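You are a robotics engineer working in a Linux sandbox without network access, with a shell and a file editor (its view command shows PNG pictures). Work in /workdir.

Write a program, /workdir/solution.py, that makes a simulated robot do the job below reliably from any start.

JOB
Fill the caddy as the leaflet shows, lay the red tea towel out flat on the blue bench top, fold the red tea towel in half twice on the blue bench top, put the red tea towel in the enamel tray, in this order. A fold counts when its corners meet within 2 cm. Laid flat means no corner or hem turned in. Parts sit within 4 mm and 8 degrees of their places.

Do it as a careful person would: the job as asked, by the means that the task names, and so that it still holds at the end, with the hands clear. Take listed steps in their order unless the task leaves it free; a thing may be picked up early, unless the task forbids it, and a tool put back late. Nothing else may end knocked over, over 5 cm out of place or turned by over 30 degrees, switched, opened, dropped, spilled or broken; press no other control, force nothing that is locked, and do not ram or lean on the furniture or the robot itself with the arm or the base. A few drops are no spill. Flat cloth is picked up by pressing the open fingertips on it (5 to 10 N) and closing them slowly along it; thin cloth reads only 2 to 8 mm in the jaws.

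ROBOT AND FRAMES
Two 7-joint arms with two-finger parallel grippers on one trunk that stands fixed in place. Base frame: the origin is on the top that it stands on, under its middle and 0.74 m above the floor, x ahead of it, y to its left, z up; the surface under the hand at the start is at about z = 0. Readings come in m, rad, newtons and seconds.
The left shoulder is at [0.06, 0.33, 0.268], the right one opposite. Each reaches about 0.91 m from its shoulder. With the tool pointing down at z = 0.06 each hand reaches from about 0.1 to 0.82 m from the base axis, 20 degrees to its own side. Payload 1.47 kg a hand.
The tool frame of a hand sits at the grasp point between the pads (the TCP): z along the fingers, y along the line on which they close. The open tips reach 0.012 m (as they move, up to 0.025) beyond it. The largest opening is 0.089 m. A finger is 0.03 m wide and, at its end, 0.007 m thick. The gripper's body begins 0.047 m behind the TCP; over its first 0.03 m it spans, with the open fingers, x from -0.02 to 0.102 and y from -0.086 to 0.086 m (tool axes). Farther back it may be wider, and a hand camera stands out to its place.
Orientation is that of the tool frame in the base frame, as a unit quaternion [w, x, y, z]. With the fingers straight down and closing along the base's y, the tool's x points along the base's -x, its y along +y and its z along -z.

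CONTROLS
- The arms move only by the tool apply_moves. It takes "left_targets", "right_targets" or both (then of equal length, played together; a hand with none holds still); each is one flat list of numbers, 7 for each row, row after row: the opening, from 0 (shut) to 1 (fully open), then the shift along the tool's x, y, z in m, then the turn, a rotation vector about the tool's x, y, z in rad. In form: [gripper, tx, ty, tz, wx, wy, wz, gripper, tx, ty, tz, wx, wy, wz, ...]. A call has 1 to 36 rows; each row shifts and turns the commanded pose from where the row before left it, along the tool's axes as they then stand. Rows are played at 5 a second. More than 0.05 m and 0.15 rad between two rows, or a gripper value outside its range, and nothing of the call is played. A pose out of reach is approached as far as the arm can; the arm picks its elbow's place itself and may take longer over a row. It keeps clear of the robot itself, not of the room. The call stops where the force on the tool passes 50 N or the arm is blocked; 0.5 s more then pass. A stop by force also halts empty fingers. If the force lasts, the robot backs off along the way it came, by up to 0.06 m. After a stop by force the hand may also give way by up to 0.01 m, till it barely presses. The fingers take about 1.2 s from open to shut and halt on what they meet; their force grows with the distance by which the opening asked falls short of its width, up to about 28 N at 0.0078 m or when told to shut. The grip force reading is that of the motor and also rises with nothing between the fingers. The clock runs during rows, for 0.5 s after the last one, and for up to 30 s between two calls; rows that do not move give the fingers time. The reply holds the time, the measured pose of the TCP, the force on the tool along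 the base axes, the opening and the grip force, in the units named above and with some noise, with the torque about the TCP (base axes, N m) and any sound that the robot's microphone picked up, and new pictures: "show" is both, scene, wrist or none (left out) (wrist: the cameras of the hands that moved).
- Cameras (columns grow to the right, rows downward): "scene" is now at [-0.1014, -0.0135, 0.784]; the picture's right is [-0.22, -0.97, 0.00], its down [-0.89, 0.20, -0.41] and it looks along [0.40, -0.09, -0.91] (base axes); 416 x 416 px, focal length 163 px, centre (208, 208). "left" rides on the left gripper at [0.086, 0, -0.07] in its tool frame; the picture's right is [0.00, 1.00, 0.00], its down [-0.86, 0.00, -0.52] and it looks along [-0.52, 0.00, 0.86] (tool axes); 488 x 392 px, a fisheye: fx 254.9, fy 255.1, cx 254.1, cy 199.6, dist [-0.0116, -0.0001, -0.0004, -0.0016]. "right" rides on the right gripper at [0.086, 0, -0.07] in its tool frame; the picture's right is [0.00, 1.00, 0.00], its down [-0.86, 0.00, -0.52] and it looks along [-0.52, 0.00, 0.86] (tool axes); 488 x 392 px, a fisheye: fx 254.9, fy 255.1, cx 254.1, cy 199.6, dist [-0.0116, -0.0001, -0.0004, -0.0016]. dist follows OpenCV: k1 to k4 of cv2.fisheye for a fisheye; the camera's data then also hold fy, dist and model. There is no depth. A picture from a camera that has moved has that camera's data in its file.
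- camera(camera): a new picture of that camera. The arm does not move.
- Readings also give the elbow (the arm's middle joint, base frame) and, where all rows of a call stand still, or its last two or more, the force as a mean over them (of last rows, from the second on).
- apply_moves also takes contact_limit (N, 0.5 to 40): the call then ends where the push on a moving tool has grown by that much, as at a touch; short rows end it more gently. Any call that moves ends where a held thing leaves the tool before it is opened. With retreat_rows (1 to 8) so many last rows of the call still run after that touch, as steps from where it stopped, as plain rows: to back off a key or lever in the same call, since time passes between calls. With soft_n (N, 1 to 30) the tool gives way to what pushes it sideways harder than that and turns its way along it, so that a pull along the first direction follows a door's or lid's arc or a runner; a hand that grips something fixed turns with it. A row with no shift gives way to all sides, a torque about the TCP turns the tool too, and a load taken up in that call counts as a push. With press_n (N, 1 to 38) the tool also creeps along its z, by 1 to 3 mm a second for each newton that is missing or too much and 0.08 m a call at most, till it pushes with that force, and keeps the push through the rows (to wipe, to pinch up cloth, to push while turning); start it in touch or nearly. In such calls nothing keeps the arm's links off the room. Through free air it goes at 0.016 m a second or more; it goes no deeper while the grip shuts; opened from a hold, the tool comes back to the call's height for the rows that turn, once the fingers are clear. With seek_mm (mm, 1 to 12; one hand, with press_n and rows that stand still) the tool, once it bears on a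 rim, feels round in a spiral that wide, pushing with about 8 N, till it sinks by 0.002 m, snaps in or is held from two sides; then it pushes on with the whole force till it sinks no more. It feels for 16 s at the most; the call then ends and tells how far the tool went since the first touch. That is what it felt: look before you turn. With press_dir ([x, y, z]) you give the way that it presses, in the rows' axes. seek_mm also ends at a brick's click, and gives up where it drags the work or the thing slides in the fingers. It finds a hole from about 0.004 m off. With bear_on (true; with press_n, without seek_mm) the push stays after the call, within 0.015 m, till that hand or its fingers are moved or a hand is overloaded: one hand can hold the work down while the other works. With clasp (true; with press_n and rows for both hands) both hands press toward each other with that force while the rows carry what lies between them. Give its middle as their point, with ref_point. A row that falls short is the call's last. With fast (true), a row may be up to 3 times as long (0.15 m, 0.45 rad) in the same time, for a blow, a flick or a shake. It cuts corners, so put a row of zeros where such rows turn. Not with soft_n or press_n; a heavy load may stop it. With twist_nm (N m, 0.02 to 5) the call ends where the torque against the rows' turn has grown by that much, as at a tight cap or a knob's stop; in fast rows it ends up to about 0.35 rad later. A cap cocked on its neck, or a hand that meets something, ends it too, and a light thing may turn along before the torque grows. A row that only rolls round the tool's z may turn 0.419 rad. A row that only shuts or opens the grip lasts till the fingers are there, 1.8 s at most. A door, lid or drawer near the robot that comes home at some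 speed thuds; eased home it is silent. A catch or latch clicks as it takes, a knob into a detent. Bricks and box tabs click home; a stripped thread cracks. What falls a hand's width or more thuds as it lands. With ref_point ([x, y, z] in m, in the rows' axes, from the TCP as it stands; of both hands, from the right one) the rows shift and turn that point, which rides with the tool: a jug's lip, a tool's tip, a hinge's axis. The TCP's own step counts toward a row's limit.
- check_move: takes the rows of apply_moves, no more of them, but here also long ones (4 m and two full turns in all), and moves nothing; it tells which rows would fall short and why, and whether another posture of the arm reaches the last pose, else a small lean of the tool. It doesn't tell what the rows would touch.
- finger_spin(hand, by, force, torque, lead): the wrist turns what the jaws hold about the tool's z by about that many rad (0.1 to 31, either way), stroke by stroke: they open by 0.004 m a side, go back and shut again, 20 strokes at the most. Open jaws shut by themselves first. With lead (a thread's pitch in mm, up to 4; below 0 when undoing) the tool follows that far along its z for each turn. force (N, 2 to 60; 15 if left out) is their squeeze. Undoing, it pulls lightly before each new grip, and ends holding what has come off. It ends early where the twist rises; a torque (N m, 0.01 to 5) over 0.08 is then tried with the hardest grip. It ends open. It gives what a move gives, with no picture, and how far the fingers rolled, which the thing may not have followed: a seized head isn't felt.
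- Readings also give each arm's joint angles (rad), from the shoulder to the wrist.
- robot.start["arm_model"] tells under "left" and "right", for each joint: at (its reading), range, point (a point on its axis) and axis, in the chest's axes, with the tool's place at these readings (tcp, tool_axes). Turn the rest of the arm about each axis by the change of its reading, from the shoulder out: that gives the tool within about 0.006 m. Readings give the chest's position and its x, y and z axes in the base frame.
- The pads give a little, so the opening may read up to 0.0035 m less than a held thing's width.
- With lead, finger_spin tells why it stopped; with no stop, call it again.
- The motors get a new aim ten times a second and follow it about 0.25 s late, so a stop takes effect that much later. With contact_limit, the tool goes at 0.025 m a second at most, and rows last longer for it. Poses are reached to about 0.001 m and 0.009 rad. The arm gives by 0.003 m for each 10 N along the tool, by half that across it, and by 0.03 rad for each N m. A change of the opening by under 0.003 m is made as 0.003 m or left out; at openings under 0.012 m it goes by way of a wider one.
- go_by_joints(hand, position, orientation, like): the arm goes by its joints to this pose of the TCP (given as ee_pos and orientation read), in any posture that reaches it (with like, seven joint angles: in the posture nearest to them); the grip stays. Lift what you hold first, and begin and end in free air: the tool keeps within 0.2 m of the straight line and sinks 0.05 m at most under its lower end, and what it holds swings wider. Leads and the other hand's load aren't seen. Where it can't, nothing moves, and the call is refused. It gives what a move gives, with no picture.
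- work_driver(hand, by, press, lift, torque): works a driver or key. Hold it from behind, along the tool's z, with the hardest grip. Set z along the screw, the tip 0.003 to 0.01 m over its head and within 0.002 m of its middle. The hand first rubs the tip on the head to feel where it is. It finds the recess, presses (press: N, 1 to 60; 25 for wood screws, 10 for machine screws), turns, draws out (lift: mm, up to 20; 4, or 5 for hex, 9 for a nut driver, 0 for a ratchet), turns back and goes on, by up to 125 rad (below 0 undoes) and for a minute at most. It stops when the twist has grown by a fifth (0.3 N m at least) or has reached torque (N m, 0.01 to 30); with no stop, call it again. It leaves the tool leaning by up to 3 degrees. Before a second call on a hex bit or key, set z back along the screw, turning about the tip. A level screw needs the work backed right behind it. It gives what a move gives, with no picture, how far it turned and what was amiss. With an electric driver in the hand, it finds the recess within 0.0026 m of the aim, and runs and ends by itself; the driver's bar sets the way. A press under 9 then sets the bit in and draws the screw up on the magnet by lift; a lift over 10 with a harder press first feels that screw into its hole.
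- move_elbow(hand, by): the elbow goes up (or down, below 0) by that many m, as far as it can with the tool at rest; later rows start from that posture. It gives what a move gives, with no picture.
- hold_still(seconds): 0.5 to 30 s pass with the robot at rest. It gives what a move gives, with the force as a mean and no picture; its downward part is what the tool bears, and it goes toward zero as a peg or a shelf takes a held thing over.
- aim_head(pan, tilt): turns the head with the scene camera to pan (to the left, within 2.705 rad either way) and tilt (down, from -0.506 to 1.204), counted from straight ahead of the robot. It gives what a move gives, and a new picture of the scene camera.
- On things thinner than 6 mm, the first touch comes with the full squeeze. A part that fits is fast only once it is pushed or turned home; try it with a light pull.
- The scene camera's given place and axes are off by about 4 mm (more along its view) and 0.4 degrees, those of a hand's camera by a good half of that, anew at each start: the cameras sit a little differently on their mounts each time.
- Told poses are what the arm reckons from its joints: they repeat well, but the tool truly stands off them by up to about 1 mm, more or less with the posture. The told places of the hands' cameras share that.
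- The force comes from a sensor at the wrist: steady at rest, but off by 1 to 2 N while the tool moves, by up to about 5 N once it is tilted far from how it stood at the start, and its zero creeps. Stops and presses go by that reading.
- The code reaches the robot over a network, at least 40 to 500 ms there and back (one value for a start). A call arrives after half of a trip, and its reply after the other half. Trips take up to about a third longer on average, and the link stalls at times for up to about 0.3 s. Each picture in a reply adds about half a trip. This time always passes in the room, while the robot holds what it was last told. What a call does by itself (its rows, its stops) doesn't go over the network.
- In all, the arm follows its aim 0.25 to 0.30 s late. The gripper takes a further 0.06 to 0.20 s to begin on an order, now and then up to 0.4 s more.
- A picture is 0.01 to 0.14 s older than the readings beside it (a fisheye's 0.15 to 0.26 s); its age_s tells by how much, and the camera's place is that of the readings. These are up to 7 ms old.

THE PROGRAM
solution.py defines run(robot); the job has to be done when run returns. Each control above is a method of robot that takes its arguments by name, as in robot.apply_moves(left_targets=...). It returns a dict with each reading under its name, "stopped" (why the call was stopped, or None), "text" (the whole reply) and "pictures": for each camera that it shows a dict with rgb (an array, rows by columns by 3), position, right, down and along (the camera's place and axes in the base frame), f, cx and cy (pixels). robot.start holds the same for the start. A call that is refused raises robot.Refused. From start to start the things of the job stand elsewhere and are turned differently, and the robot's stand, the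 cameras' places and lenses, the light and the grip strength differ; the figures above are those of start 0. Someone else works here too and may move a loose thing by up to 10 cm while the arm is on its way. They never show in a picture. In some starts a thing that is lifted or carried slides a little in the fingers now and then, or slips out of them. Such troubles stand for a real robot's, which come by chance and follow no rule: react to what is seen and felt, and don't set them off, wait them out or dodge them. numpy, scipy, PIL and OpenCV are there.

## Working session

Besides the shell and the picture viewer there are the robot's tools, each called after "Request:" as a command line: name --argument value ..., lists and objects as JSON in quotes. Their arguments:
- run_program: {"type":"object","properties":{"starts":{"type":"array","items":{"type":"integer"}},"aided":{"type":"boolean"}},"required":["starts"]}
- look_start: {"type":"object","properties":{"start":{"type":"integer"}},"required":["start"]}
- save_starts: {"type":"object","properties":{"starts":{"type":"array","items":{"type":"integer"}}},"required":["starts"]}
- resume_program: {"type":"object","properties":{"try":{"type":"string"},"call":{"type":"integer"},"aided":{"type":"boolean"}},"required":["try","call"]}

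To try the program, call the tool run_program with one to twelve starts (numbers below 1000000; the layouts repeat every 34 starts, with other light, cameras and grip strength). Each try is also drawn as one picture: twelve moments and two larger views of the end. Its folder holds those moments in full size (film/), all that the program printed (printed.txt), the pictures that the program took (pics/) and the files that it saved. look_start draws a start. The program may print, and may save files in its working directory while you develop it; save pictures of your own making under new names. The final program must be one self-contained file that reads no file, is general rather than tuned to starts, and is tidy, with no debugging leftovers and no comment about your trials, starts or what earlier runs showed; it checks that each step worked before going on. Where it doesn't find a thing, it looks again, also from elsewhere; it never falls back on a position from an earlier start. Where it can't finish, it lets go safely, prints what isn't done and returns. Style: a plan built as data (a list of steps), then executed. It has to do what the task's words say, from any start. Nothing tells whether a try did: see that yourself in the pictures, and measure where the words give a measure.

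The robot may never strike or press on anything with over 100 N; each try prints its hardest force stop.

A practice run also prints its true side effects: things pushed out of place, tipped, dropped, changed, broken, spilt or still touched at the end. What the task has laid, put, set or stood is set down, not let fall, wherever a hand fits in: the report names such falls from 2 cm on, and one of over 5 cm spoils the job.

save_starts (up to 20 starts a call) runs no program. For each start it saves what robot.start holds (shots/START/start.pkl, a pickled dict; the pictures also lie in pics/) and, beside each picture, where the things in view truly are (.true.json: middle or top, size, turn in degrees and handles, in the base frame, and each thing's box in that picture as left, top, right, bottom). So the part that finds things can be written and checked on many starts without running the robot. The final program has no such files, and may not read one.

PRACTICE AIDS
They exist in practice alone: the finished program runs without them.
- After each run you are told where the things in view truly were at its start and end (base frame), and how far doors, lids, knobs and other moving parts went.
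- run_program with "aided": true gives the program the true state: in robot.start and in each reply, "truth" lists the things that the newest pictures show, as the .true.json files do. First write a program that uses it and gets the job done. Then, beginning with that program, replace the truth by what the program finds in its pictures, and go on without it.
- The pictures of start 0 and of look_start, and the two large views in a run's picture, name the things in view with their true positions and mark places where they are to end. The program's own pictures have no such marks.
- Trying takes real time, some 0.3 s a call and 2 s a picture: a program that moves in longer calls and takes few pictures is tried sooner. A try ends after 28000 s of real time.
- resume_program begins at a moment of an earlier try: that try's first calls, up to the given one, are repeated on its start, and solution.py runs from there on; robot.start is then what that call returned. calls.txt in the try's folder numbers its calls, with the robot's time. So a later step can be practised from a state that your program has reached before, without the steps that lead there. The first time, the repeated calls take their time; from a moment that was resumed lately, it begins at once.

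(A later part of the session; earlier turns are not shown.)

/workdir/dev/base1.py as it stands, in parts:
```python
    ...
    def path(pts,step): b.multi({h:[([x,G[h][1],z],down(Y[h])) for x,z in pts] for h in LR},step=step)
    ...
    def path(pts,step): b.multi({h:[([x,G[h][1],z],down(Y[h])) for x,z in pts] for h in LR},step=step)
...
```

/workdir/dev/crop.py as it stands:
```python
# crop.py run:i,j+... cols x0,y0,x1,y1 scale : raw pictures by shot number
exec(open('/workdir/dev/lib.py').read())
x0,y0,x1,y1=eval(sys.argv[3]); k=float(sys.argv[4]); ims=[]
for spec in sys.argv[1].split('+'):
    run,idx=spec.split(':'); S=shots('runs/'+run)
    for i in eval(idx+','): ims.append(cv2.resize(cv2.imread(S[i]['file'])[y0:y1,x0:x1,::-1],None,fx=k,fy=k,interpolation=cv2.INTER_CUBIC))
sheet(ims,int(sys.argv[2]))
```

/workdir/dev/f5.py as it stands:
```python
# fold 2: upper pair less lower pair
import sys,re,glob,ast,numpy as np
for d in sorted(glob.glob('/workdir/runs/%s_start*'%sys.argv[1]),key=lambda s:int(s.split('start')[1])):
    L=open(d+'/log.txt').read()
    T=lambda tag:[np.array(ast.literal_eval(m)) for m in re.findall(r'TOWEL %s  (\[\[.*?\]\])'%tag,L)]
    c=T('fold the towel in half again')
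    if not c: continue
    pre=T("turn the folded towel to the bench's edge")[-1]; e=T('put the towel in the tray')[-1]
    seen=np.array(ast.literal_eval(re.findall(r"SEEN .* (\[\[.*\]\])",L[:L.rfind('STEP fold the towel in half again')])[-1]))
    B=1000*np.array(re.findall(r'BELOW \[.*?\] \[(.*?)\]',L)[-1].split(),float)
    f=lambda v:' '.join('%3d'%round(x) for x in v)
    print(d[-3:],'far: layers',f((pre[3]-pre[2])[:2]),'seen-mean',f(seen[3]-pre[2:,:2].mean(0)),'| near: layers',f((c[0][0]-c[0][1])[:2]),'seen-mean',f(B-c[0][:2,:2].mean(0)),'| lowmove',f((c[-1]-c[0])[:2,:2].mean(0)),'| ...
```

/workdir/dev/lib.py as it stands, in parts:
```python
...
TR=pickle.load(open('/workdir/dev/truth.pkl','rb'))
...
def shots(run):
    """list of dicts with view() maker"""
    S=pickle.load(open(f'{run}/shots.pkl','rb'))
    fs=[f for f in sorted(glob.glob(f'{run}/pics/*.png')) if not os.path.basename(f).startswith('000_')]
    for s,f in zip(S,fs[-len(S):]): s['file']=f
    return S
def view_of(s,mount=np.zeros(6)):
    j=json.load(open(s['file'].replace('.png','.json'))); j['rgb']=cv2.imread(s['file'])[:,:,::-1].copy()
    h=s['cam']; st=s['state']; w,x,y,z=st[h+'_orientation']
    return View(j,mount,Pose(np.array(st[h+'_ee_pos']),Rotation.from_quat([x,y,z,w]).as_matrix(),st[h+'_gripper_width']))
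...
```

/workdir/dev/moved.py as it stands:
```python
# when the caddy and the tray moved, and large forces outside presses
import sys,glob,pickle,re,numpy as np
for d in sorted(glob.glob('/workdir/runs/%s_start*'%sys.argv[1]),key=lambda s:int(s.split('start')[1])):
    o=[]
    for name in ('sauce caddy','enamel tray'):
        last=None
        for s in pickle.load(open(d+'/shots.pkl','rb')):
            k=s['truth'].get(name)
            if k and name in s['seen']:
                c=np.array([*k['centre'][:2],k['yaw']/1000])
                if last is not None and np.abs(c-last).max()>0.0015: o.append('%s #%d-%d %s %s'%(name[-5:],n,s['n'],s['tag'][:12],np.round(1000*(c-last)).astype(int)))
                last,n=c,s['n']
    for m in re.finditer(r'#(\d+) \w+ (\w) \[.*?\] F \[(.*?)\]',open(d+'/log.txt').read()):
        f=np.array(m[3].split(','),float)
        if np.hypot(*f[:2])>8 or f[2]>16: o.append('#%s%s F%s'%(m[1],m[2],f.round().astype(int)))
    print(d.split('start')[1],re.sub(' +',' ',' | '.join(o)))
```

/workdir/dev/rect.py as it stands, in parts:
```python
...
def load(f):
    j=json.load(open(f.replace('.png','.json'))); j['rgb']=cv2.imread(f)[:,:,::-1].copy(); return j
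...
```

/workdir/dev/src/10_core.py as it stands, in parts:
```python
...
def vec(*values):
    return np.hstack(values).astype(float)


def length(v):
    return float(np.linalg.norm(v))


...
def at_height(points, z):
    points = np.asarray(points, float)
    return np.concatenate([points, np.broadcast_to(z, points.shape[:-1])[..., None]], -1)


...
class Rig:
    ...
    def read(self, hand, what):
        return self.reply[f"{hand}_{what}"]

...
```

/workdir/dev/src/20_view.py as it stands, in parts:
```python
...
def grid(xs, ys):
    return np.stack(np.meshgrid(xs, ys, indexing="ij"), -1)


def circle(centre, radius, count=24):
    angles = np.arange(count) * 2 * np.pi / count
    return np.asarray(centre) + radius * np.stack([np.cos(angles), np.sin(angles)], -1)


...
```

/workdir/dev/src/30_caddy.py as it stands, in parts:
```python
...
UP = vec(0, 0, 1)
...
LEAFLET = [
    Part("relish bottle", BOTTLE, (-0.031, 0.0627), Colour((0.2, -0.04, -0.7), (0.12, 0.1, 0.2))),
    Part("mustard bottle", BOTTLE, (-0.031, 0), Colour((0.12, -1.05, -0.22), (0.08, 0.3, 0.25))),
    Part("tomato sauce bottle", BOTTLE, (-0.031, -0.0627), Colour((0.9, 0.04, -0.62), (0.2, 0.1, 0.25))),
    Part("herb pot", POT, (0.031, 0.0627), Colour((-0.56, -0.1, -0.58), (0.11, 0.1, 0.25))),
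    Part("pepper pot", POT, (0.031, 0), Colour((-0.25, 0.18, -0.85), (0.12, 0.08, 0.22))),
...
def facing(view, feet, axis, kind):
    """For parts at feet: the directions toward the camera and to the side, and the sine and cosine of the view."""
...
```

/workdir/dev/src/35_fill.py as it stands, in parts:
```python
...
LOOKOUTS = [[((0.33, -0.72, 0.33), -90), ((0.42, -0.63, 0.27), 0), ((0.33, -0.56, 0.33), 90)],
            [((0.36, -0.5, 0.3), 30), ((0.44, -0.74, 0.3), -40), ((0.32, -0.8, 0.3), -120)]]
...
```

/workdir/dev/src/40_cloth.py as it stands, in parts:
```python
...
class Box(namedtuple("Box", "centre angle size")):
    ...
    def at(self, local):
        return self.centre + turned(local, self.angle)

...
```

Request:
run_program --starts '[35,69,34,44,45,47,48,49,51,52,53,57]' --aided true

```text
start 35: the program ran to its end; ended at 473 s after 256 calls; force stops 0; side effects: none; picture: runs/079_start35/film.png
truly, at the start (base frame, m): sauce caddy middle [0.516, -0.576, 0.017], turned 94.0 degrees; tomato sauce bottle middle [0.208, -0.483, 0.065], turned 100.0 degrees; mustard bottle middle [0.343, -0.675, 0.065], turned 5.0 degrees; relish bottle middle [0.303, -0.774, 0.065], turned 31.0 degrees; salt pot middle [0.482, -0.786, 0.035], turned 90.0 degrees; pepper pot middle [0.314, -0.477, 0.035], turned -26.0 degrees; herb pot middle [0.197, -0.575, 0.035], turned -124.0 degrees; red tea towel middle [0.416, -0.248, 0.003], its own corners [[0.489, -0.208, 0.002], [0.234, -0.043, 0.004], [0.405, -0.273, 0.002], [0.593, -0.454, 0.004]], 72% lying open; blue bench top top [0.24, -0.25, 0.0], turned 90.0 degrees; towel tray top [0.395, 0.095, 0.004], turned 90.0 degrees; leaflet middle [0.037, -0.64, 0.133], turned 94.0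 degrees; enamel tray middle [0.395, 0.095, 0.015], turned 90.0 degrees
truly, at the end (base frame, m): sauce caddy middle [0.516, -0.576, 0.017], turned 94.0 degrees; relish bottle middle [0.481, -0.516, 0.073], turned 35.0 degrees; herb pot middle [0.541, -0.512, 0.043], turned -120.0 degrees; red tea towel middle [0.399, 0.094, 0.01], its own corners [[0.5, 0.17, 0.028], [0.514, 0.151, 0.005], [0.487, 0.177, 0.026], [0.513, 0.088, 0.009]], 27% lying open; blue bench top top [0.24, -0.25, 0.0], turned 90.0 degrees; towel tray top [0.395, 0.095, 0.004], turned 90.0 degrees; enamel tray middle [0.395, 0.095, 0.015], turned 90.0 degrees
The caddy is filled, and the towel lies folded in the tray.

start 69: the program ran to its end; ended at 356 s after 145 calls; force stops 0; side effects: none; picture: runs/079_start69/film.png
truly, at the start (base frame, m): sauce caddy middle [0.516, -0.576, 0.017], turned 94.0 degrees; tomato sauce bottle middle [0.208, -0.483, 0.065], turned 100.0 degrees; mustard bottle middle [0.343, -0.675, 0.065], turned 5.0 degrees; relish bottle middle [0.303, -0.774, 0.065], turned 31.0 degrees; salt pot middle [0.482, -0.786, 0.035], turned 90.0 degrees; pepper pot middle [0.314, -0.477, 0.035], turned -26.0 degrees; herb pot middle [0.197, -0.575, 0.035], turned -124.0 degrees; red tea towel middle [0.416, -0.248, 0.003], its own corners [[0.489, -0.208, 0.002], [0.234, -0.043, 0.004], [0.405, -0.273, 0.002], [0.593, -0.454, 0.004]], 72% lying open; blue bench top top [0.24, -0.25, 0.0], turned 90.0 degrees; towel tray top [0.395, 0.095, 0.004], turned 90.0 degrees; leaflet middle [0.037, -0.64, 0.133], turned 94.0 degrees; enamel tray middle [0.395, 0.095, 0.015], turned 90.0 degrees
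truly, at the end (base frame, m): sauce caddy middle [0.516, -0.576, 0.017], turned 94.0 degrees; tomato sauce bottle middle [0.381, -0.421, 0.065], turned 174.0 degrees; mustard bottle middle [0.343, -0.675, 0.065], turned 5.0 degrees; relish bottle middle [0.303, -0.774, 0.065], turned 31.0 degrees; salt pot middle [0.482, -0.786, 0.035], turned 90.0 degrees; pepper pot middle [0.314, -0.477, 0.035], turned -26.0 degrees; herb pot middle [0.197, -0.575, 0.035], turned -124.0 degrees; red tea towel middle [0.416, -0.248, 0.003], its own corners [[0.489, -0.208, 0.002], [0.234, -0.043, 0.004], [0.405, -0.273, 0.002], [0.593, -0.454, 0.004]], 72% lying open; blue bench top top [0.24, -0.25, 0.0], turned 90.0 degrees; towel tray top [0.395, 0.095, 0.004], turned 90.0 degrees; leaflet middle [0.037, -0.64, 0.133], turned 94.0 degrees
Stopped: there is no room for the hand at the relish bottle. Not done: put the relish bottle in the caddy; put the mustard bottle in the caddy; put the tomato sauce bottle in the caddy; put the herb pot in the caddy; put the pepper pot in the caddy; put the salt pot in the caddy; lay the towel out flat; fold the towel in half; turn the folded towel to the bench's edge; fold the towel in half again; turn the towel's hems to the bench's edge; put the towel in the tray.

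start 34: the program ran to its end; ended at 531 s after 259 calls; force stops 0; side effects: none; picture: runs/079_start34/film.png
truly, at the start (base frame, m): sauce caddy middle [0.497, -0.673, 0.017], turned 100.0 degrees; tomato sauce bottle middle [0.262, -0.492, 0.065], turned 70.0 degrees; mustard bottle middle [0.37, -0.643, 0.065], turned 105.0 degrees; relish bottle middle [0.398, -0.833, 0.065], turned -137.0 degrees; salt pot middle [0.256, -0.585, 0.035], turned 15.0 degrees; pepper pot middle [0.349, -0.561, 0.035], turned -8.0 degrees; herb pot middle [0.273, -0.718, 0.035], turned 79.0 degrees; red tea towel middle [0.312, -0.293, 0.003], its own corners [[0.386, -0.255, 0.002], [0.136, -0.082, 0.004], [0.299, -0.318, 0.002], [0.483, -0.503, 0.004]], 72% lying open; blue bench top top [0.24, -0.3, 0.0], turned 90.0 degrees; towel tray top [0.395, 0.045, 0.004], turned 90.0 degrees; leaflet middle [0.045, -0.658, 0.133], turned 81.0 degrees; enamel tray middle [0.395, 0.045, 0.015], turned 90.0 degrees
truly, at the end (base frame, m): sauce caddy middle [0.497, -0.673, 0.017], turned 100.0 degrees; relish bottle middle [0.455, -0.619, 0.073], turned -143.0 degrees; herb pot middle [0.518, -0.607, 0.043], turned 73.0 degrees; red tea towel middle [0.405, 0.052, 0.009], its own corners [[0.515, 0.131, 0.008], [0.515, 0.13, 0.005], [0.509, 0.131, 0.009], [0.512, 0.119, 0.009]], 28% lying open; blue bench top top [0.24, -0.3, 0.0], turned 90.0 degrees; towel tray top [0.395, 0.045, 0.004], turned 90.0 degrees; enamel tray middle [0.395, 0.045, 0.015], turned 90.0 degrees
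The caddy is filled, and the towel lies folded in the tray.

start 44: the program ran to its end; ended at 527 s after 271 calls; force stops 0; side effects: none; picture: runs/079_start44/film.png
truly, at the start (base frame, m): sauce caddy middle [0.507, -0.657, 0.017], turned 86.0 degrees; tomato sauce bottle middle [0.329, -0.558, 0.065], turned 68.0 degrees; mustard bottle middle [0.271, -0.733, 0.065], turned -35.0 degrees; relish bottle middle [0.343, -0.643, 0.065], turned 32.0 degrees; salt pot middle [0.296, -0.863, 0.035], turned 66.0 degrees; pepper pot middle [0.41, -0.801, 0.035], turned -124.0 degrees; herb pot middle [0.174, -0.47, 0.035], turned 104.0 degrees; red tea towel middle [0.353, -0.288, 0.003], its own corners [[0.425, -0.248, 0.002], [0.171, -0.084, 0.004], [0.341, -0.314, 0.002], [0.53, -0.494, 0.004]], 72% lying open; blue bench top top [0.24, -0.3, 0.0], turned 90.0 degrees; towel tray top [0.395, 0.045, 0.004], turned 90.0 degrees; enamel tray middle [0.395, 0.045, 0.015], turned 90.0 degrees; leaflet middle [0.096, -0.765, 0.133], turned 87.0 degrees
truly, at the end (base frame, m): sauce caddy middle [0.506, -0.657, 0.017], turned 86.0 degrees; mustard bottle middle [0.475, -0.656, 0.073], turned -33.0 degrees; relish bottle middle [0.479, -0.594, 0.073], turned 27.0 degrees; herb pot middle [0.541, -0.598, 0.043], turned 160.0 degrees; red tea towel middle [0.404, 0.048, 0.009], its own corners [[0.513, 0.118, 0.007], [0.512, 0.115, 0.005], [0.51, 0.127, 0.01], [0.518, 0.124, 0.01]], 27% lying open; blue bench top top [0.24, -0.3, 0.0], turned 90.0 degrees; towel tray top [0.395, 0.045, 0.004], turned 90.0 degrees; enamel tray middle [0.395, 0.045, 0.015], turned 90.0 degrees
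The caddy is filled, and the towel lies folded in the tray.

start 45: the program ran to its end; ended at 472 s after 250 calls; force stops 0; side effects: none; picture: runs/079_start45/film.png
truly, at the start (base frame, m): sauce caddy middle [0.512, -0.637, 0.017], turned 93.0 degrees; tomato sauce bottle middle [0.344, -0.475, 0.065], turned 144.0 degrees; mustard bottle middle [0.334, -0.633, 0.065], turned -9.0 degrees; relish bottle middle [0.301, -0.559, 0.065], turned -144.0 degrees; salt pot middle [0.391, -0.752, 0.035], turned -5.0 degrees; pepper pot middle [0.327, -0.784, 0.035], turned -114.0 degrees; herb pot middle [0.394, -0.572, 0.035], turned -89.0 degrees; red tea towel middle [0.364, -0.24, 0.003], its own corners [[0.436, -0.199, 0.002], [0.18, -0.036, 0.004], [0.352, -0.265, 0.002], [0.543, -0.443, 0.004]], 72% lying open; blue bench top top [0.24, -0.25, 0.0], turned 90.0 degrees; towel tray top [0.395, 0.095, 0.004], turned 90.0 degrees; leaflet middle [0.08, -0.7, 0.133], turned 93.0 degrees; enamel tray middle [0.395, 0.095, 0.015], turned 90.0 degrees
truly, at the end (base frame, m): sauce caddy middle [0.512, -0.637, 0.017], turned 93.0 degrees; red tea towel middle [0.399, 0.092, 0.01], its own corners [[0.505, 0.147, 0.02], [0.511, 0.151, 0.005], [0.502, 0.167, 0.018], [0.515, 0.074, 0.006]], 25% lying open; blue bench top top [0.24, -0.25, 0.0], turned 90.0 degrees; towel tray top [0.395, 0.095, 0.004], turned 90.0 degrees; enamel tray middle [0.395, 0.095, 0.015], turned 90.0 degrees
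The caddy is filled, and the towel lies folded in the tray.

start 47: the program ran to its end; ended at 484 s after 264 calls; force stops 0; side effects: none; picture: runs/079_start47/film.png
truly, at the start (base frame, m): sauce caddy middle [0.472, -0.648, 0.017], turned 73.0 degrees; tomato sauce bottle middle [0.31, -0.563, 0.065], turned 94.0 degrees; mustard bottle middle [0.153, -0.676, 0.065], turned 65.0 degrees; relish bottle middle [0.23, -0.688, 0.065], turned 122.0 degrees; salt pot middle [0.314, -0.471, 0.035], turned -11.0 degrees; pepper pot middle [0.327, -0.787, 0.035], turned 63.0 degrees; herb pot middle [0.228, -0.552, 0.035], turned 58.0 degrees; red tea towel middle [0.344, -0.295, 0.003], its own corners [[0.417, -0.255, 0.002], [0.162, -0.089, 0.004], [0.332, -0.32, 0.002], [0.521, -0.501, 0.004]], 72% lying open; blue bench top top [0.24, -0.3, 0.0], turned 90.0 degrees; towel tray top [0.395, 0.045, 0.004], turned 90.0 degrees; leaflet middle [-0.001, -0.63, 0.133], turned 88.0 degrees; enamel tray middle [0.395, 0.045, 0.015], turned 90.0 degrees
truly, at the end (base frame, m): sauce caddy middle [0.472, -0.648, 0.017], turned 73.0 degrees; mustard bottle middle [0.445, -0.638, 0.073], turned 62.0 degrees; relish bottle middle [0.463, -0.579, 0.073], turned 150.0 degrees; herb pot middle [0.522, -0.599, 0.043], turned 56.0 degrees; red tea towel middle [0.4, 0.051, 0.009], its own corners [[0.509, 0.12, 0.006], [0.501, 0.129, 0.005], [0.514, 0.124, 0.009], [0.514, 0.12, 0.008]], 28% lying open; blue bench top top [0.24, -0.3, 0.0], turned 90.0 degrees; towel tray top [0.395, 0.045, 0.004], turned 90.0 degrees; enamel tray middle [0.395, 0.045, 0.015], turned 90.0 degrees
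The caddy is filled, and the towel lies folded in the tray.

start 48: the program ran to its end; ended at 491 s after 257 calls; force stops 0; side effects: none; picture: runs/079_start48/film.png
truly, at the start (base frame, m): sauce caddy middle [0.488, -0.777, 0.017], turned 93.0 degrees; tomato sauce bottle middle [0.28, -0.578, 0.065], turned -60.0 degrees; mustard bottle middle [0.377, -0.597, 0.065], turned -60.0 degrees; relish bottle middle [0.531, -0.561, 0.065], turned 30.0 degrees; salt pot middle [0.316, -0.742, 0.035], turned 73.0 degrees; pepper pot middle [0.486, -0.629, 0.035], turned 134.0 degrees; herb pot middle [0.235, -0.682, 0.035], turned -152.0 degrees; red tea towel middle [0.371, -0.292, 0.003], its own corners [[0.444, -0.251, 0.002], [0.187, -0.088, 0.005], [0.358, -0.317, 0.002], [0.55, -0.496, 0.004]], 72% lying open; blue bench top top [0.24, -0.3, 0.0], turned 90.0 degrees; towel tray top [0.395, 0.045, 0.004], turned 90.0 degrees; leaflet middle [0.058, -0.686, 0.133], turned 83.0 degrees; enamel tray middle [0.395, 0.045, 0.015], turned 90.0 degrees
truly, at the end (base frame, m): red tea towel middle [0.392, 0.052, 0.008], its own corners [[0.502, 0.116, 0.006], [0.498, 0.118, 0.005], [0.507, 0.124, 0.008], [0.506, 0.121, 0.006]], 27% lying open; blue bench top top [0.24, -0.3, 0.0], turned 90.0 degrees; towel tray top [0.395, 0.045, 0.004], turned 90.0 degrees; enamel tray middle [0.395, 0.045, 0.015], turned 90.0 degrees
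The caddy is filled, and the towel lies folded in the tray.

start 49: the program ran to its end; ended at 1136 s after 588 calls; force stops 0; side effects: none; picture: runs/079_start49/film.png
truly, at the start (base frame, m): sauce caddy middle [0.5, -0.667, 0.017], turned 92.0 degrees; tomato sauce bottle middle [0.204, -0.533, 0.065], turned 179.0 degrees; mustard bottle middle [0.347, -0.828, 0.065], turned 150.0 degrees; relish bottle middle [0.296, -0.674, 0.065], turned -2.0 degrees; salt pot middle [0.244, -0.852, 0.035], turned 86.0 degrees; pepper pot middle [0.311, -0.761, 0.035], turned 142.0 degrees; herb pot middle [0.368, -0.598, 0.035], turned -159.0 degrees; red tea towel middle [0.396, -0.306, 0.003], its own corners [[0.471, -0.271, 0.002], [0.228, -0.089, 0.004], [0.383, -0.33, 0.002], [0.559, -0.523, 0.004]], 72% lying open; blue bench top top [0.24, -0.3, 0.0], turned 90.0 degrees; towel tray top [0.395, 0.045, 0.004], turned 90.0 degrees; leaflet middle [0.049, -0.62, 0.133], turned 91.0 degrees; enamel tray middle [0.395, 0.045, 0.015], turned 90.0 degrees
truly, at the end (base frame, m): sauce caddy middle [0.502, -0.666, 0.017], turned 92.0 degrees; tomato sauce bottle middle [0.475, -0.73, 0.073], turned -180.0 degrees; mustard bottle middle [0.472, -0.667, 0.073], turned 153.0 degrees; relish bottle middle [0.47, -0.604, 0.073], turned -1.0 degrees; salt pot middle [0.535, -0.73, 0.043], turned 88.0 degrees; pepper pot middle [0.535, -0.664, 0.043], turned 144.0 degrees; herb pot middle [0.533, -0.601, 0.043], turned 158.0 degrees; red tea towel middle [0.417, -0.302, 0.001], its own corners [[0.563, -0.063, 0.016], [0.256, -0.08, 0.001], [0.273, -0.533, 0.001], [0.58, -0.51, 0.001]], 97% lying open; blue bench top top [0.24, -0.3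, 0.0], turned 90.0 degrees; towel tray top [0.395, 0.045, 0.004], turned 90.0 degrees; enamel tray middle [0.395, 0.045, 0.015], turned 90.0 degrees
Trying again to lay the towel out flat: the towel does not lie flat.
Trying again to lay the towel out flat: the towel does not lie flat.
Stopped: the towel does not lie flat. Not done: lay the towel out flat; fold the towel in half; turn the folded towel to the bench's edge; fold the towel in half again; turn the towel's hems to the bench's edge; put the towel in the tray.

start 51: the program ran to its end; ended at 489 s after 253 calls; force stops 0; side effects: none; picture: runs/079_start51/film.png
truly, at the start (base frame, m): sauce caddy middle [0.491, -0.7, 0.017], turned 91.0 degrees; tomato sauce bottle middle [0.237, -0.474, 0.065], turned 1.0 degrees; mustard bottle middle [0.316, -0.602, 0.065], turned -119.0 degrees; relish bottle middle [0.221, -0.671, 0.065], turned 163.0 degrees; salt pot middle [0.287, -0.844, 0.035], turned 158.0 degrees; pepper pot middle [0.347, -0.791, 0.035], turned -107.0 degrees; herb pot middle [0.311, -0.69, 0.035], turned 20.0 degrees; red tea towel middle [0.389, -0.313, 0.003], its own corners [[0.463, -0.278, 0.002], [0.221, -0.096, 0.004], [0.375, -0.337, 0.002], [0.552, -0.53, 0.004]], 72% lying open; blue bench top top [0.24, -0.3, 0.0], turned 90.0 degrees; towel tray top [0.395, 0.045, 0.004], turned 90.0 degrees; leaflet middle [0.033, -0.635, 0.133], turned 82.0 degrees; enamel tray middle [0.395, 0.045, 0.015], turned 90.0 degrees
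truly, at the end (base frame, m): sauce caddy middle [0.49, -0.704, 0.017], turned 91.0 degrees; relish bottle middle [0.459, -0.64, 0.073], turned 163.0 degrees; herb pot middle [0.522, -0.641, 0.043], turned 21.0 degrees; red tea towel middle [0.402, 0.047, 0.01], its own corners [[0.508, 0.12, 0.007], [0.501, 0.124, 0.005], [0.514, 0.125, 0.011], [0.514, 0.123, 0.009]], 26% lying open; blue bench top top [0.24, -0.3, 0.0], turned 90.0 degrees; towel tray top [0.395, 0.045, 0.004], turned 90.0 degrees; enamel tray middle [0.395, 0.045, 0.015], turned 90.0 degrees
The caddy is filled, and the towel lies folded in the tray.

start 52: the program ran to its end; ended at 448 s after 249 calls; force stops 0; side effects: none; picture: runs/079_start52/film.png
truly, at the start (base frame, m): sauce caddy middle [0.491, -0.749, 0.017], turned -89.0 degrees; tomato sauce bottle middle [0.41, -0.609, 0.065], turned -77.0 degrees; mustard bottle middle [0.309, -0.595, 0.065], turned 45.0 degrees; relish bottle middle [0.109, -0.453, 0.065], turned -69.0 degrees; salt pot middle [0.538, -0.544, 0.035], turned 103.0 degrees; pepper pot middle [0.309, -0.837, 0.035], turned -179.0 degrees; herb pot middle [0.38, -0.762, 0.035], turned 118.0 degrees; red tea towel middle [0.398, -0.296, 0.003], its own corners [[0.47, -0.258, 0.002], [0.222, -0.085, 0.004], [0.384, -0.321, 0.002], [0.569, -0.506, 0.004]], 72% lying open; blue bench top top [0.24, -0.3, 0.0], turned 90.0 degrees; towel tray top [0.395, 0.045, 0.004], turned 90.0 degrees; leaflet middle [0.05, -0.735, 0.133], turned 102.0 degrees; enamel tray middle [0.395, 0.045, 0.015], turned 90.0 degrees
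truly, at the end (base frame, m): sauce caddy middle [0.491, -0.748, 0.017], turned -89.0 degrees; red tea towel middle [0.411, 0.047, 0.01], its own corners [[0.521, 0.118, 0.009], [0.511, 0.124, 0.005], [0.514, 0.131, 0.011], [0.513, 0.127, 0.007]], 26% lying open; blue bench top top [0.24, -0.3, 0.0], turned 90.0 degrees; towel tray top [0.395, 0.045, 0.004], turned 90.0 degrees; enamel tray middle [0.395, 0.045, 0.015], turned 90.0 degrees
The caddy is filled, and the towel lies folded in the tray.

start 53: the program ran to its end; ended at 563 s after 263 calls; force stops 0; side effects: none; picture: runs/079_start53/film.png
truly, at the start (base frame, m): sauce caddy middle [0.495, -0.703, 0.017], turned -94.0 degrees; tomato sauce bottle middle [0.136, -0.453, 0.065], turned 166.0 degrees; mustard bottle middle [0.255, -0.672, 0.065], turned 27.0 degrees; relish bottle middle [0.213, -0.467, 0.065], turned -10.0 degrees; salt pot middle [0.258, -0.746, 0.035], turned -152.0 degrees; pepper pot middle [0.363, -0.583, 0.035], turned -119.0 degrees; herb pot middle [0.291, -0.809, 0.035], turned -113.0 degrees; red tea towel middle [0.397, -0.291, 0.003], its own corners [[0.467, -0.248, 0.002], [0.205, -0.096, 0.004], [0.386, -0.317, 0.002], [0.584, -0.488, 0.003]], 73% lying open; blue bench top top [0.24, -0.3, 0.0], turned 90.0 degrees; towel tray top [0.395, 0.045, 0.004], turned 90.0 degrees; leaflet middle [0.08, -0.741, 0.133], turned 84.0 degrees; enamel tray middle [0.395, 0.045, 0.015], turned 90.0 degrees
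truly, at the end (base frame, m): sauce caddy middle [0.495, -0.703, 0.017], turned -94.0 degrees; tomato sauce bottle middle [0.529, -0.644, 0.073], turned -108.0 degrees; salt pot middle [0.468, -0.64, 0.043], turned -82.0 degrees; red tea towel middle [0.404, 0.044, 0.009], its own corners [[0.516, 0.116, 0.007], [0.514, 0.115, 0.005], [0.506, 0.126, 0.008], [0.508, 0.121, 0.008]], 28% lying open; blue bench top top [0.24, -0.3, 0.0], turned 90.0 degrees; towel tray top [0.395, 0.045, 0.004], turned 90.0 degrees; enamel tray middle [0.395, 0.045, 0.015], turned 90.0 degrees
The caddy is filled, and the towel lies folded in the tray.

start 57: the program ran to its end; ended at 548 s after 254 calls; force stops 0; side effects: none; picture: runs/079_start57/film.png
truly, at the start (base frame, m): sauce caddy middle [0.453, -0.595, 0.017], turned 93.0 degrees; tomato sauce bottle middle [0.202, -0.586, 0.065], turned -147.0 degrees; mustard bottle middle [0.161, -0.73, 0.065], turned 142.0 degrees; relish bottle middle [0.291, -0.811, 0.065], turned -20.0 degrees; salt pot middle [0.171, -0.481, 0.035], turned -77.0 degrees; pepper pot middle [0.322, -0.703, 0.035], turned -148.0 degrees; herb pot middle [0.313, -0.601, 0.035], turned 117.0 degrees; red tea towel middle [0.367, -0.245, 0.003], its own corners [[0.44, -0.205, 0.002], [0.185, -0.039, 0.004], [0.356, -0.27, 0.002], [0.544, -0.451, 0.003]], 72% lying open; blue bench top top [0.19, -0.25, 0.0], turned 90.0 degrees; towel tray top [0.345, 0.095, 0.004], turned 90.0 degrees; leaflet middle [0.009, -0.67, 0.133], turned 93.0 degrees; enamel tray middle [0.345, 0.095, 0.015], turned 90.0 degrees
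truly, at the end (base frame, m): sauce caddy middle [0.453, -0.595, 0.017], turned 93.0 degrees; mustard bottle middle [0.421, -0.598, 0.073], turned 145.0 degrees; relish bottle middle [0.418, -0.534, 0.073], turned -17.0 degrees; herb pot middle [0.483, -0.529, 0.043], turned 179.0 degrees; red tea towel middle [0.358, 0.098, 0.009], its own corners [[0.475, 0.158, 0.006], [0.471, 0.166, 0.005], [0.47, 0.166, 0.009], [0.47, 0.163, 0.008]], 27% lying open; blue bench top top [0.19, -0.25, 0.0], turned 90.0 degrees; towel tray top [0.345, 0.095, 0.004], turned 90.0 degrees; enamel tray middle [0.345, 0.095, 0.015], turned 90.0 degrees
The caddy is filled, and the towel lies folded in the tray.
```

```bash
cd /workdir; python3 dev/sum.py 079; python3 dev/moved.py 079; python3 dev/f5.py 079 | cut -c1-4,75-
```

```text
34 | flat 1.0/0.004 n1 | past [24 8][14 1][-5 -6] | f1 [2 -1 11] [8 2 8] | out -03,-02 | f2 13 | end 12 top 0.036 rim ['-0.0159'] g 0.0041 | TROUBLE stopped in row 6 (right hand): the held thing left the tool; t
35 | flat 1.0/0.005 n2 | past [-7 10][-7 4][-8 4] | f1 [-20 -12 16] [69 3 6] | out -03,01 | f2 93 | end 94 top 0.033 rim ['-0.0206'] g 0.0047
44 | flat 1.0/0.009 n3 | past [4 -9][3 -5] | f1 [0 -1 10] [1 1 3] | out -03,-00 | f2 12 | end 13 top 0.031 rim ['-0.0114'] g 0.0055
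45 | flat 1.0/0.004 n1 | past [-11 8][-12 4][25 2] | f1 [3 -11 23] [69 -3 8] | out 03,04 | f2 96 | end 94 top 0.03 rim ['-0.0196'] g 0.0048
47 | flat 1.0/0.005 n2 | past [15 2][7 -2][-0 -0] | f1 [14 9 7] [3 3 12] | out 02,-01 | f2 18 | end 16 top 0.036 rim ['-0.0129'] g 0.0041
48 | flat 1.0/0.009 n2 | past [10 -3][4 -1] | f1 [5 3 10] [3 3 13] | out -03,-01 | f2 13 | end 11 top 0.032 rim ['-0.0088'] g 0.004
49 | flat 0.97/0.02 n32 | past | out | RETRY the towel does not lie flat | RETRY the towel does not lie flat | FAILED Traceback (most recent call last):
51 | flat 1.0/0.006 n1 | past [3 -9][0 -2] | f1 [9 3 9] [1 5 12] | out -02,01 | f2 14 | end 14 top 0.04 rim ['-0.0093'] g 0.0057
52 | flat 1.0/0.006 n1 | past [16 4][7 -3][1 -5] | f1 [16 5 5] [5 4 12] | out -03,01 | f2 13 | end 14 top 0.04 rim ['-0.0131'] g 0.0063
53 | flat 1.0/0.006 n2 | past [23 11][6 -6][4 -4] | f1 [-1 -1 8] [5 4 12] | out -01,-01 | f2 11 | end 14 top 0.031 rim ['-0.0111'] g 0.004
57 | flat 1.0/0.008 n2 | past [11 2][4 -1] | f1 [6 4 6] [4 2 13] | out 01,06 | f2 7 | end 9 top 0.032 rim ['-0.0150'] g 0.004
69 | past | out | TROUBLE the jaws missed the relish bottle | TROUBLE there is no room for the hand at the relish bottle | TROUBLE there is no room for the hand at the relish bottle | TROUBLE there is no room for the hand at the relish bottle | TROUBLE there is no room for the hand at the relish bottle | TROUBLE the relish bottle is not where it was | TROUBLE there is no room for the hand at the relish bottle | FAILED Traceback (most recent call last):
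34 
35 
44 
45 
47 
48 
49 caddy #86-95 salt pot [2 1 0]
51 caddy #16-25 relish bottl [-1 -4 0]
52 
53 
57 
69 
t34   -2  -6 | lowmove -10 -10 | f2   2   8   2 | end  -4  -6   2
t35   -8 -26 | lowmove -13  -9 | f2   4  30   0 | end  -7 -28   1
t44   -4  -6 | lowmove  -3  -2 | f2  -4  -8   4 | end   2   9   4
t45    1 -16 | lowmove  -6  -5 | f2  -4  33   0 | end   0 -28   0
t47   -5   1 | lowmove   0  -1 | f2 -12   4   3 | end   9  -2   3
t48   -4  -4 | lowmove   0  -2 | f2 -10  -5   0 | end   6   6   2
t51   -2  -2 | lowmove   0  -2 | f2 -10   2   4 | end  10   2   4
t52    6  -6 | lowmove  -2   0 | f2   0  -5   2 | end  -2   8   2
t53   -1  -5 | lowmove  -2  -1 | f2   8  -6   2 | end  -8   8   2
t57   -2   3 | lowmove  -3  -1 | f2  -4   0   2 | end  -3   2   3
```

```bash
cd /workdir; grep "FOUND rel\|STILL\|TROUBLE" runs/079_start69/log.txt | cut -c1-130 | head -14; grep FOUND runs/079_start69/log.txt | head -6 | cut -c1-130; python3 dev/crop.py 079_start69:0,1,2 3 0,0,488,392 1; cat dev/src/30_caddy.py
```

```text
FOUND relish bottle [ 0.431  -0.6323  0.021 ] [ 0.9998 -0.0194  0.    ] 0.49 err [193.  140.5 -44. ] tilt 0
FOUND relish bottle [ 0.1393 -0.527   0.021 ] [-0.6099  0.7925  0.    ] 0.43 err [-203.4  298.5  -44. ] tilt 0
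STILL 0.63 0.74 err [-2.2  1.4  0. ] tilt 0
FOUND relish bottle [ 0.5049 -0.3057  0.    ] [0. 0. 1.] 0.55 err [201.9 468.3   0. ] tilt 0
STILL 0.34 0.45 err [201.9 468.3   0. ] tilt 0
TROUBLE the jaws missed the relish bottle
FOUND relish bottle [ 0.4322 -0.6562  0.021 ] [0.999  0.0442 0.    ] 0.46 err [194.1 120.7 -44. ] tilt 0
FOUND relish bottle [ 0.4383 -0.6592  0.021 ] [0.9967 0.0813 0.    ] 0.43 err [200.1 120.1 -44. ] tilt 0
TROUBLE there is no room for the hand at the relish bottle
FOUND relish bottle [ 0.3022 -0.774   0.    ] [0. 0. 1.] 0.48 err [-0.8  0.   0. ] tilt 0
FOUND relish bottle [ 0.1392 -0.5284  0.021 ] [-0.5927  0.8054  0.    ] 0.42 err [-202.4  298.   -44. ] tilt 0
TROUBLE there is no room for the hand at the relish bottle
FOUND relish bottle [ 0.4288 -0.6397  0.021 ] [ 0.9984 -0.0564  0.    ] 0.49 err [190.7 130.6 -44. ] tilt 0
FOUND relish bottle [ 0.4388 -0.6586  0.021 ] [0.9967 0.0815 0.    ] 0.41 err [200.6 120.7 -44. ] tilt 0
FOUND relish bottle [ 0.431  -0.6323  0.021 ] [ 0.9998 -0.0194  0.    ] 0.49 err [193.  140.5 -44. ] tilt 0
FOUND mustard bottle [ 0.3403 -0.6749  0.    ] [0. 0. 1.] 0.76 err [-2.7  0.1  0. ] tilt 0
FOUND tomato sauce bottle [ 0.2059 -0.4814  0.    ] [0. 0. 1.] 0.76 err [-2.1  1.6  0. ] tilt 0
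FOUND herb pot [ 0.1959 -0.5747  0.    ] [0. 0. 1.] 0.71 err [-1.1  0.3  0. ] tilt 0
FOUND pepper pot [ 0.313  -0.4769  0.    ] [0. 0. 1.] 0.64 err [-1.   0.1  0. ] tilt 0
FOUND salt pot [ 0.4812 -0.7852  0.    ] [0. 0. 1.] 0.73 err [-0.8  0.8  0. ] tilt 0


# ---------------------------------------------------------------- seeing the caddy and its parts

UP = vec(0, 0, 1)
Kind = namedtuple("Kind", "radius side painted height grip_z hole_radius")
BOTTLE = Kind(radius=0.021, side=0.09, painted=0.09, height=0.13, grip_z=0.087, hole_radius=0.0217)
POT = Kind(radius=0.016, side=0.066, painted=0.046, height=0.07, grip_z=0.06, hole_radius=0.0167)
CADDY_SIZE, CADDY_TOP, CADDY_FLOOR = vec(0.12, 0.188), 0.034, 0.008
SHEET_WIDTH, SHEET_TOP, SHEET_SLOPE = 0.42, 0.265, 0.5      # the leaflet leans back by that much of its height
WOOD = Colour((0.12, -0.15, -0.12), (0.06, 0.075, 0.19))
CHROME = Colour((-0.09, 0.05, 0.33), (0.05, 0.045, 0.27))

# What the leaflet shows: each part with its hole, in the caddy's own frame, and its colour.
Part = namedtuple("Part", "name kind hole colour")
LEAFLET = [
    Part("relish bottle", BOTTLE, (-0.031, 0.0627), Colour((0.2, -0.04, -0.7), (0.12, 0.1, 0.2))),
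    Part("mustard bottle", BOTTLE, (-0.031, 0), Colour((0.12, -1.05, -0.22), (0.08, 0.3, 0.25))),
    Part("tomato sauce bottle", BOTTLE, (-0.031, -0.0627), Colour((0.9, 0.04, -0.62), (0.2, 0.1, 0.25))),
    Part("herb pot", POT, (0.031, 0.0627), Colour((-0.56, -0.1, -0.58), (0.11, 0.1, 0.25))),
    Part("pepper pot", POT, (0.031, 0), Colour((-0.25, 0.18, -0.85), (0.12, 0.08, 0.22))),
    Part("salt pot", POT, (0.031, -0.0627), Colour((-0.11, 0.07, 0.05), (0.055, 0.04, 0.22))),
]
Found = namedtuple("Found", "foot axis score")      # the middle of a part's bottom, and the way to its top


def hole_of(part, caddy):
    return caddy[:2] + turned(part.hole, caddy[2])


def rims(parts, caddy):
    return at_height([circle(hole_of(part, caddy), part.kind.hole_radius) for part in parts], CADDY_TOP)


def fit_caddy(views, empty, caddy):
    """The caddy's (x, y, angle) near a guess, measured on the holes still empty; or None."""
    caddy, found = fit_edges(views, lambda values, view: rims(empty, values), caddy, vec(0.005, 0.005, 0.02))
    return caddy if found[0] > 0.7 or found.mean() > 0.6 else None


def match_caddy(views, last=None):
    """The caddy's rough (x, y, angle) by its wood; if it was seen before, it has not been turned round."""
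    def wood(local):
        holes = [np.linalg.norm(local - part.hole, axis=-1) < part.kind.hole_radius for part in LEAFLET]
        return (np.abs(local) < CADDY_SIZE / 2).all(-1) & ~np.any(holes, 0)

    angles = rad(np.arange(0, 360, 3)) if last is None else last[2] + rad(np.arange(-60, 61, 3))
    plan = Plan(views, lambda view: view.like(WOOD), ((0.2, 0.65), (-1.0, -0.3)), CADDY_TOP)
    caddy, fit = plan.match(wood, CADDY_SIZE, angles)
    if fit < 0.15:
        raise Failed("the caddy is not in sight")
    return caddy


def calibrate_camera(views, caddy):
    """The correction of the camera's mount by which views from several sides agree on the caddy's holes."""
    def curves(values, view):
        view.remount(values[3:])
        return rims(LEAFLET, values)

    values, found = fit_edges(views, curves, vec(caddy, np.zeros(6)), vec(0.01, 0.01, 0.05, [0.002] * 3, [0.005] * 3))
    if found.mean() < 0.8:
        raise Failed("the caddy's holes are not in sight")
    return values[3:]


def find_sheet(views):
    """The middle of the leaflet's lower edge, and the way that it faces."""
    plan = Plan(views, lambda view: 1 - view.like(BENCH), ((-0.02, 0.32), (-1.1, -0.35)), 0, step=0.004)
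    return plan.match(lambda local: (local[..., 0] < 0) & (local[..., 0] > -0.04) & (np.abs(local[..., 1]) < SHEET_WIDTH / 2),
                      (0.056, SHEET_WIDTH), rad(np.arange(-20, 21, 2)))[0]


def facing(view, feet, axis, kind):
    """For parts at feet: the directions toward the camera and to the side, and the sine and cosine of the view."""
    sight = view.eye - feet - axis * kind.side / 2
    sight /= np.linalg.norm(sight, axis=-1, keepdims=True)
    side = np.cross(axis, sight)
    sine = np.linalg.norm(side, axis=-1, keepdims=True) + 1e-6
    return np.cross(side / sine, axis), side / sine, sine[..., 0], sight @ axis


def top_colour(part):
    return part.colour if part.kind is BOTTLE else CHROME


def likeness(views, part, feet, axis):
    """How well the views show the part at each of the feet: its colours within its outline and not around it."""
    kind, r = part.kind, part.kind.radius
    flank = [(*(r * ray(a)), z * kind.painted) for a in (-0.8, 0, 0.8) for z in (0.1, 0.35, 0.6, 0.9)]
    top = [(*point, kind.side + (0.004 if axis[2] else -0.006)) for point in circle((0, 0), 0.6 * r, 6)]
    top += [(0, 0, z) for z in (0.1, 0.11, 0.12) if kind is BOTTLE]
    ring = [(0, side * (r + 0.006), z * kind.side) for side in (-1, 1) for z in (0.15, 0.5, 0.9)]
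    if axis[2]:
        ring += [(r + 0.006, 0, -0.004), (-r - 0.006, 0, kind.side + 0.01)]
    else:
        ring += [(0, side * 0.013, z) for side in (-1, 1) for z in (-0.012, max(kind.height - 0.004, kind.side + 0.016))]
        ring += [(0, 0, -0.014), (0, 0, kind.height + 0.014)]
    sums = np.zeros((2, 3, len(feet)))
    for view in views:
        front, side, sine, cosine = facing(view, feet, axis, kind)
        body, lid = view.like(part.colour), view.like(top_colour(part))
        for row, (samples, layer, weight) in enumerate([(flank, body, sine ** 2), (top, lid, cosine > -0.3),
                                                        (ring, np.maximum(body, lid), 1)]):
            f, s, z = np.array(samples).T[..., None, None]
            value, seen = view.at(layer, feet + f * front + s * side + z * axis)
            sums[:, row] += (value * seen).mean(0) * weight, seen.mean(0) * weight
    flank, top, ring = sums[0] / (sums[1] + [[0.02], [0.1], [0.1]])
    return np.sqrt((flank + 0.02) * (top + 0.02)) - 0.7 * ring


def likeliest(views, part, feet, axes):
    scores = np.array([likeness(views, part, feet, axis) for axis in axes])
    which, where = np.unravel_index(scores.argmax(), scores.shape)
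    return Found(feet[where], axes[which], scores.max())


def fit_part(views, part, found):
    """A found part's place, measured on its two sides and the front of its bottom."""
    kind, heights, arc = part.kind, np.linspace(0.012, part.kind.side - 0.008, 12), np.linspace(-1.2, 1.2, 12)
    lines = [(0 * arc, 0 * arc + 1, heights), (0 * arc, 0 * arc - 1, heights), (np.cos(arc), np.sin(arc), 0 * arc + 0.001)]

    def pose(values):
        return Found(found.foot + vec(values[:2], 0), spin(values[2] * UP) @ found.axis, found.score)

    def outline(values, view):
        foot, axis, _ = pose(values)
        front, side, _, _ = facing(view, foot, axis, kind)
        return np.array([foot + kind.radius * (np.outer(f, front) + np.outer(s, side)) + np.outer(z, axis)
                         for f, s, z in lines])

    return pose(fit_edges(views, outline, np.zeros(3), vec(0.004, 0.004, 0.1), (4, 3, 2))[0])


def find_part(views, part, places):
    """The likeliest way for a part to stand or lie at one of the places on the bench."""
    near = at_height(grid(*[np.arange(-0.006, 0.0061, 0.002)] * 2).reshape(-1, 2), 0)
    best = likeliest(views, part, at_height(places, 0), [UP])
    best = likeliest(views, part, best.foot + near, [UP])
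    if best.score < 0.62:
        lying = likeliest(views, part, at_height(places, part.kind.radius), at_height(circle((0, 0), 1, 24), 0))
        lying = likeliest(views, part, lying.foot + near, [spin(turn * UP) @ lying.axis for turn in (-0.1, 0, 0.1)])
        best = max(best, lying, key=lambda found: found.score)
    return fit_part(views, part, best)
```

View /tmp/o.png

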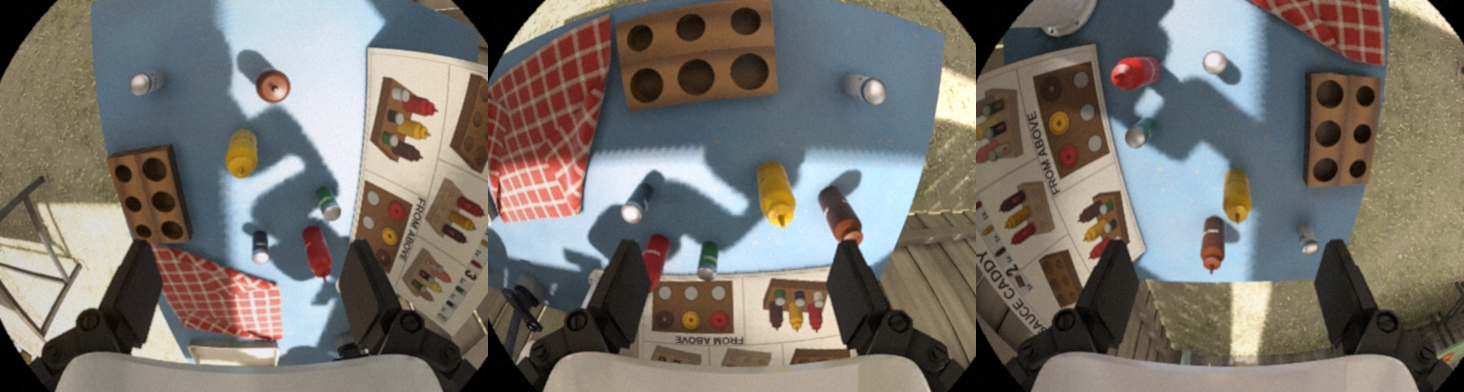

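```bash
cd /workdir; cat > dev/surv.py <<'E'
# first surveys of all runs, one per start number
exec(open('/workdir/dev/lib.py').read())
def surveys(only=None):
    seen={}
    for d in sorted(glob.glob('/workdir/runs/*_start*')):
        st=int(d.split('start')[1])
        if (only and st not in only) or not os.path.exists(d+'/shots.pkl'): continue
        S=pickle.load(open(d+'/shots.pkl','rb'))
        if len(S)>=3 and S[0]['n']<8 and all(length(np.array(s['state']['right_ee_pos'])-p)<0.01 for s,(p,_) in zip(S,LOOKOUTS[0])) and len(glob.glob(d+'/pics/*.png'))>=len(S): seen[st]=d
    return dict(sorted(seen.items()))
E
python3 - <<'E'
exec(open('/workdir/dev/surv.py').read())
SV=surveys(); print(len(SV),list(SV))
S=shots(SV[69]); T=TR[1]
for s in S[:3]:
    v=view_of(s)
    for part in LEAFLET:
        foot=vec(T[part.name]['centre'][:2],0); k=part.kind; front,side,sine,_=facing(v,foot,UP,k)
        fl=np.array([foot+k.radius*(np.cos(a)*front+np.sin(a)*side)+z*k.painted*UP for a in (-.8,0,.8) for z in (.1,.35,.6,.9)])
        tp=foot+at_height(circle((0,0),.6*k.radius,6),k.side+.004)
        print(part.name[:6],'%.1f'%sine,np.median(v.at(v.tone,fl)[0],0).round(2),np.median(v.at(v.tone,tp)[0],0).round(2),end=' | ') if part.name[:3] in('rel','tom','pep') else 0
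    b=v.at(v.tone,at_height(grid(np.arange(.25,.5,.01),np.arange(-.9,-.5,.01)),0))[0].reshape(-1,3); b=b[b[:,1]-b[:,0]>.15]; o=np.argsort(b[:,2]); print('bench',b[o[len(o)//8]].round(2),b[o[-len(o)//8]].round(2))
E
```

```text
49 [0, 1, 2, 3, 4, 6, 7, 10, 11, 12, 13, 14, 15, 16, 17, 19, 20, 21, 22, 23, 24, 25, 26, 27, 28, 29, 30, 31, 32, 33, 34, 35, 37, 39, 42, 43, 44, 45, 47, 48, 49, 50, 51, 52, 53, 54, 55, 57, 69]
relish 0.1 [-0.07  0.12 -0.22] [ 0.23 -0.11  0.14] | tomato 0.7 [ 0.79  0.1  -0.61] [ 0.82 -0.01 -0.5 ] | pepper 0.7 [-0.29  0.22 -0.54] [-0.17  0.14  0.65] | bench [-0.36  0.24 -0.15] [-0.26  0.17  0.71]
relish 0.6 [-0.03  0.12 -0.41] [ 0.32 -0.17 -0.47] | tomato 0.7 [ 0.52  0.14 -0.73] [ 0.32  0.03 -0.85] | pepper 0.6 [-0.32  0.22 -0.56] [-0.11  0.09  0.53] | bench [-0.34  0.24 -0.29] [-0.31  0.19  0.61]
relish 0.6 [ 0.12  0.05 -0.34] [ 0.31 -0.17 -0.21] | tomato 0.3 [ 0.13  0.19 -0.35] [ 1.   -0.03 -0.73] | pepper 0.0 [-0.3   0.2   0.35] [-0.12  0.07  0.36] | bench [-0.33  0.21 -0.2 ] [-0.32  0.21  0.54]
```

Request:
save_starts --starts '[200,201,202,203,204,205,206,207,208,209,210,211,212,213,214,215,216,217,218,219]'

```text
shots/200: start.pkl, pics/000_scene.true.json, pics/000_right.true.json, pics/000_left.true.json
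shots/201: start.pkl, pics/000_scene.true.json, pics/000_right.true.json, pics/000_left.true.json
shots/202: start.pkl, pics/000_scene.true.json, pics/000_right.true.json, pics/000_left.true.json
shots/203: start.pkl, pics/000_scene.true.json, pics/000_right.true.json, pics/000_left.true.json
shots/204: start.pkl, pics/000_scene.true.json, pics/000_right.true.json, pics/000_left.true.json
shots/205: start.pkl, pics/000_scene.true.json, pics/000_right.true.json, pics/000_left.true.json
shots/206: start.pkl, pics/000_scene.true.json, pics/000_right.true.json, pics/000_left.true.json
shots/207: start.pkl, pics/000_scene.true.json, pics/000_right.true.json, pics/000_left.true.json
shots/208: start.pkl, pics/000_scene.true.json, pics/000_right.true.json, pics/000_left.true.json
shots/209: start.pkl, pics/000_scene.true.json, pics/000_right.true.json, pics/000_left.true.json
shots/210: start.pkl, pics/000_scene.true.json, pics/000_right.true.json, pics/000_left.true.json
shots/211: start.pkl, pics/000_scene.true.json, pics/000_right.true.json, pics/000_left.true.json
shots/212: start.pkl, pics/000_scene.true.json, pics/000_right.true.json, pics/000_left.true.json
shots/213: start.pkl, pics/000_scene.true.json, pics/000_right.true.json, pics/000_left.true.json
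shots/214: start.pkl, pics/000_scene.true.json, pics/000_right.true.json, pics/000_left.true.json
shots/215: start.pkl, pics/000_scene.true.json, pics/000_right.true.json, pics/000_left.true.json
shots/216: start.pkl, pics/000_scene.true.json, pics/000_right.true.json, pics/000_left.true.json
shots/217: start.pkl, pics/000_scene.true.json, pics/000_right.true.json, pics/000_left.true.json
shots/218: start.pkl, pics/000_scene.true.json, pics/000_right.true.json, pics/000_left.true.json
shots/219: start.pkl, pics/000_scene.true.json, pics/000_right.true.json, pics/000_left.true.json
```

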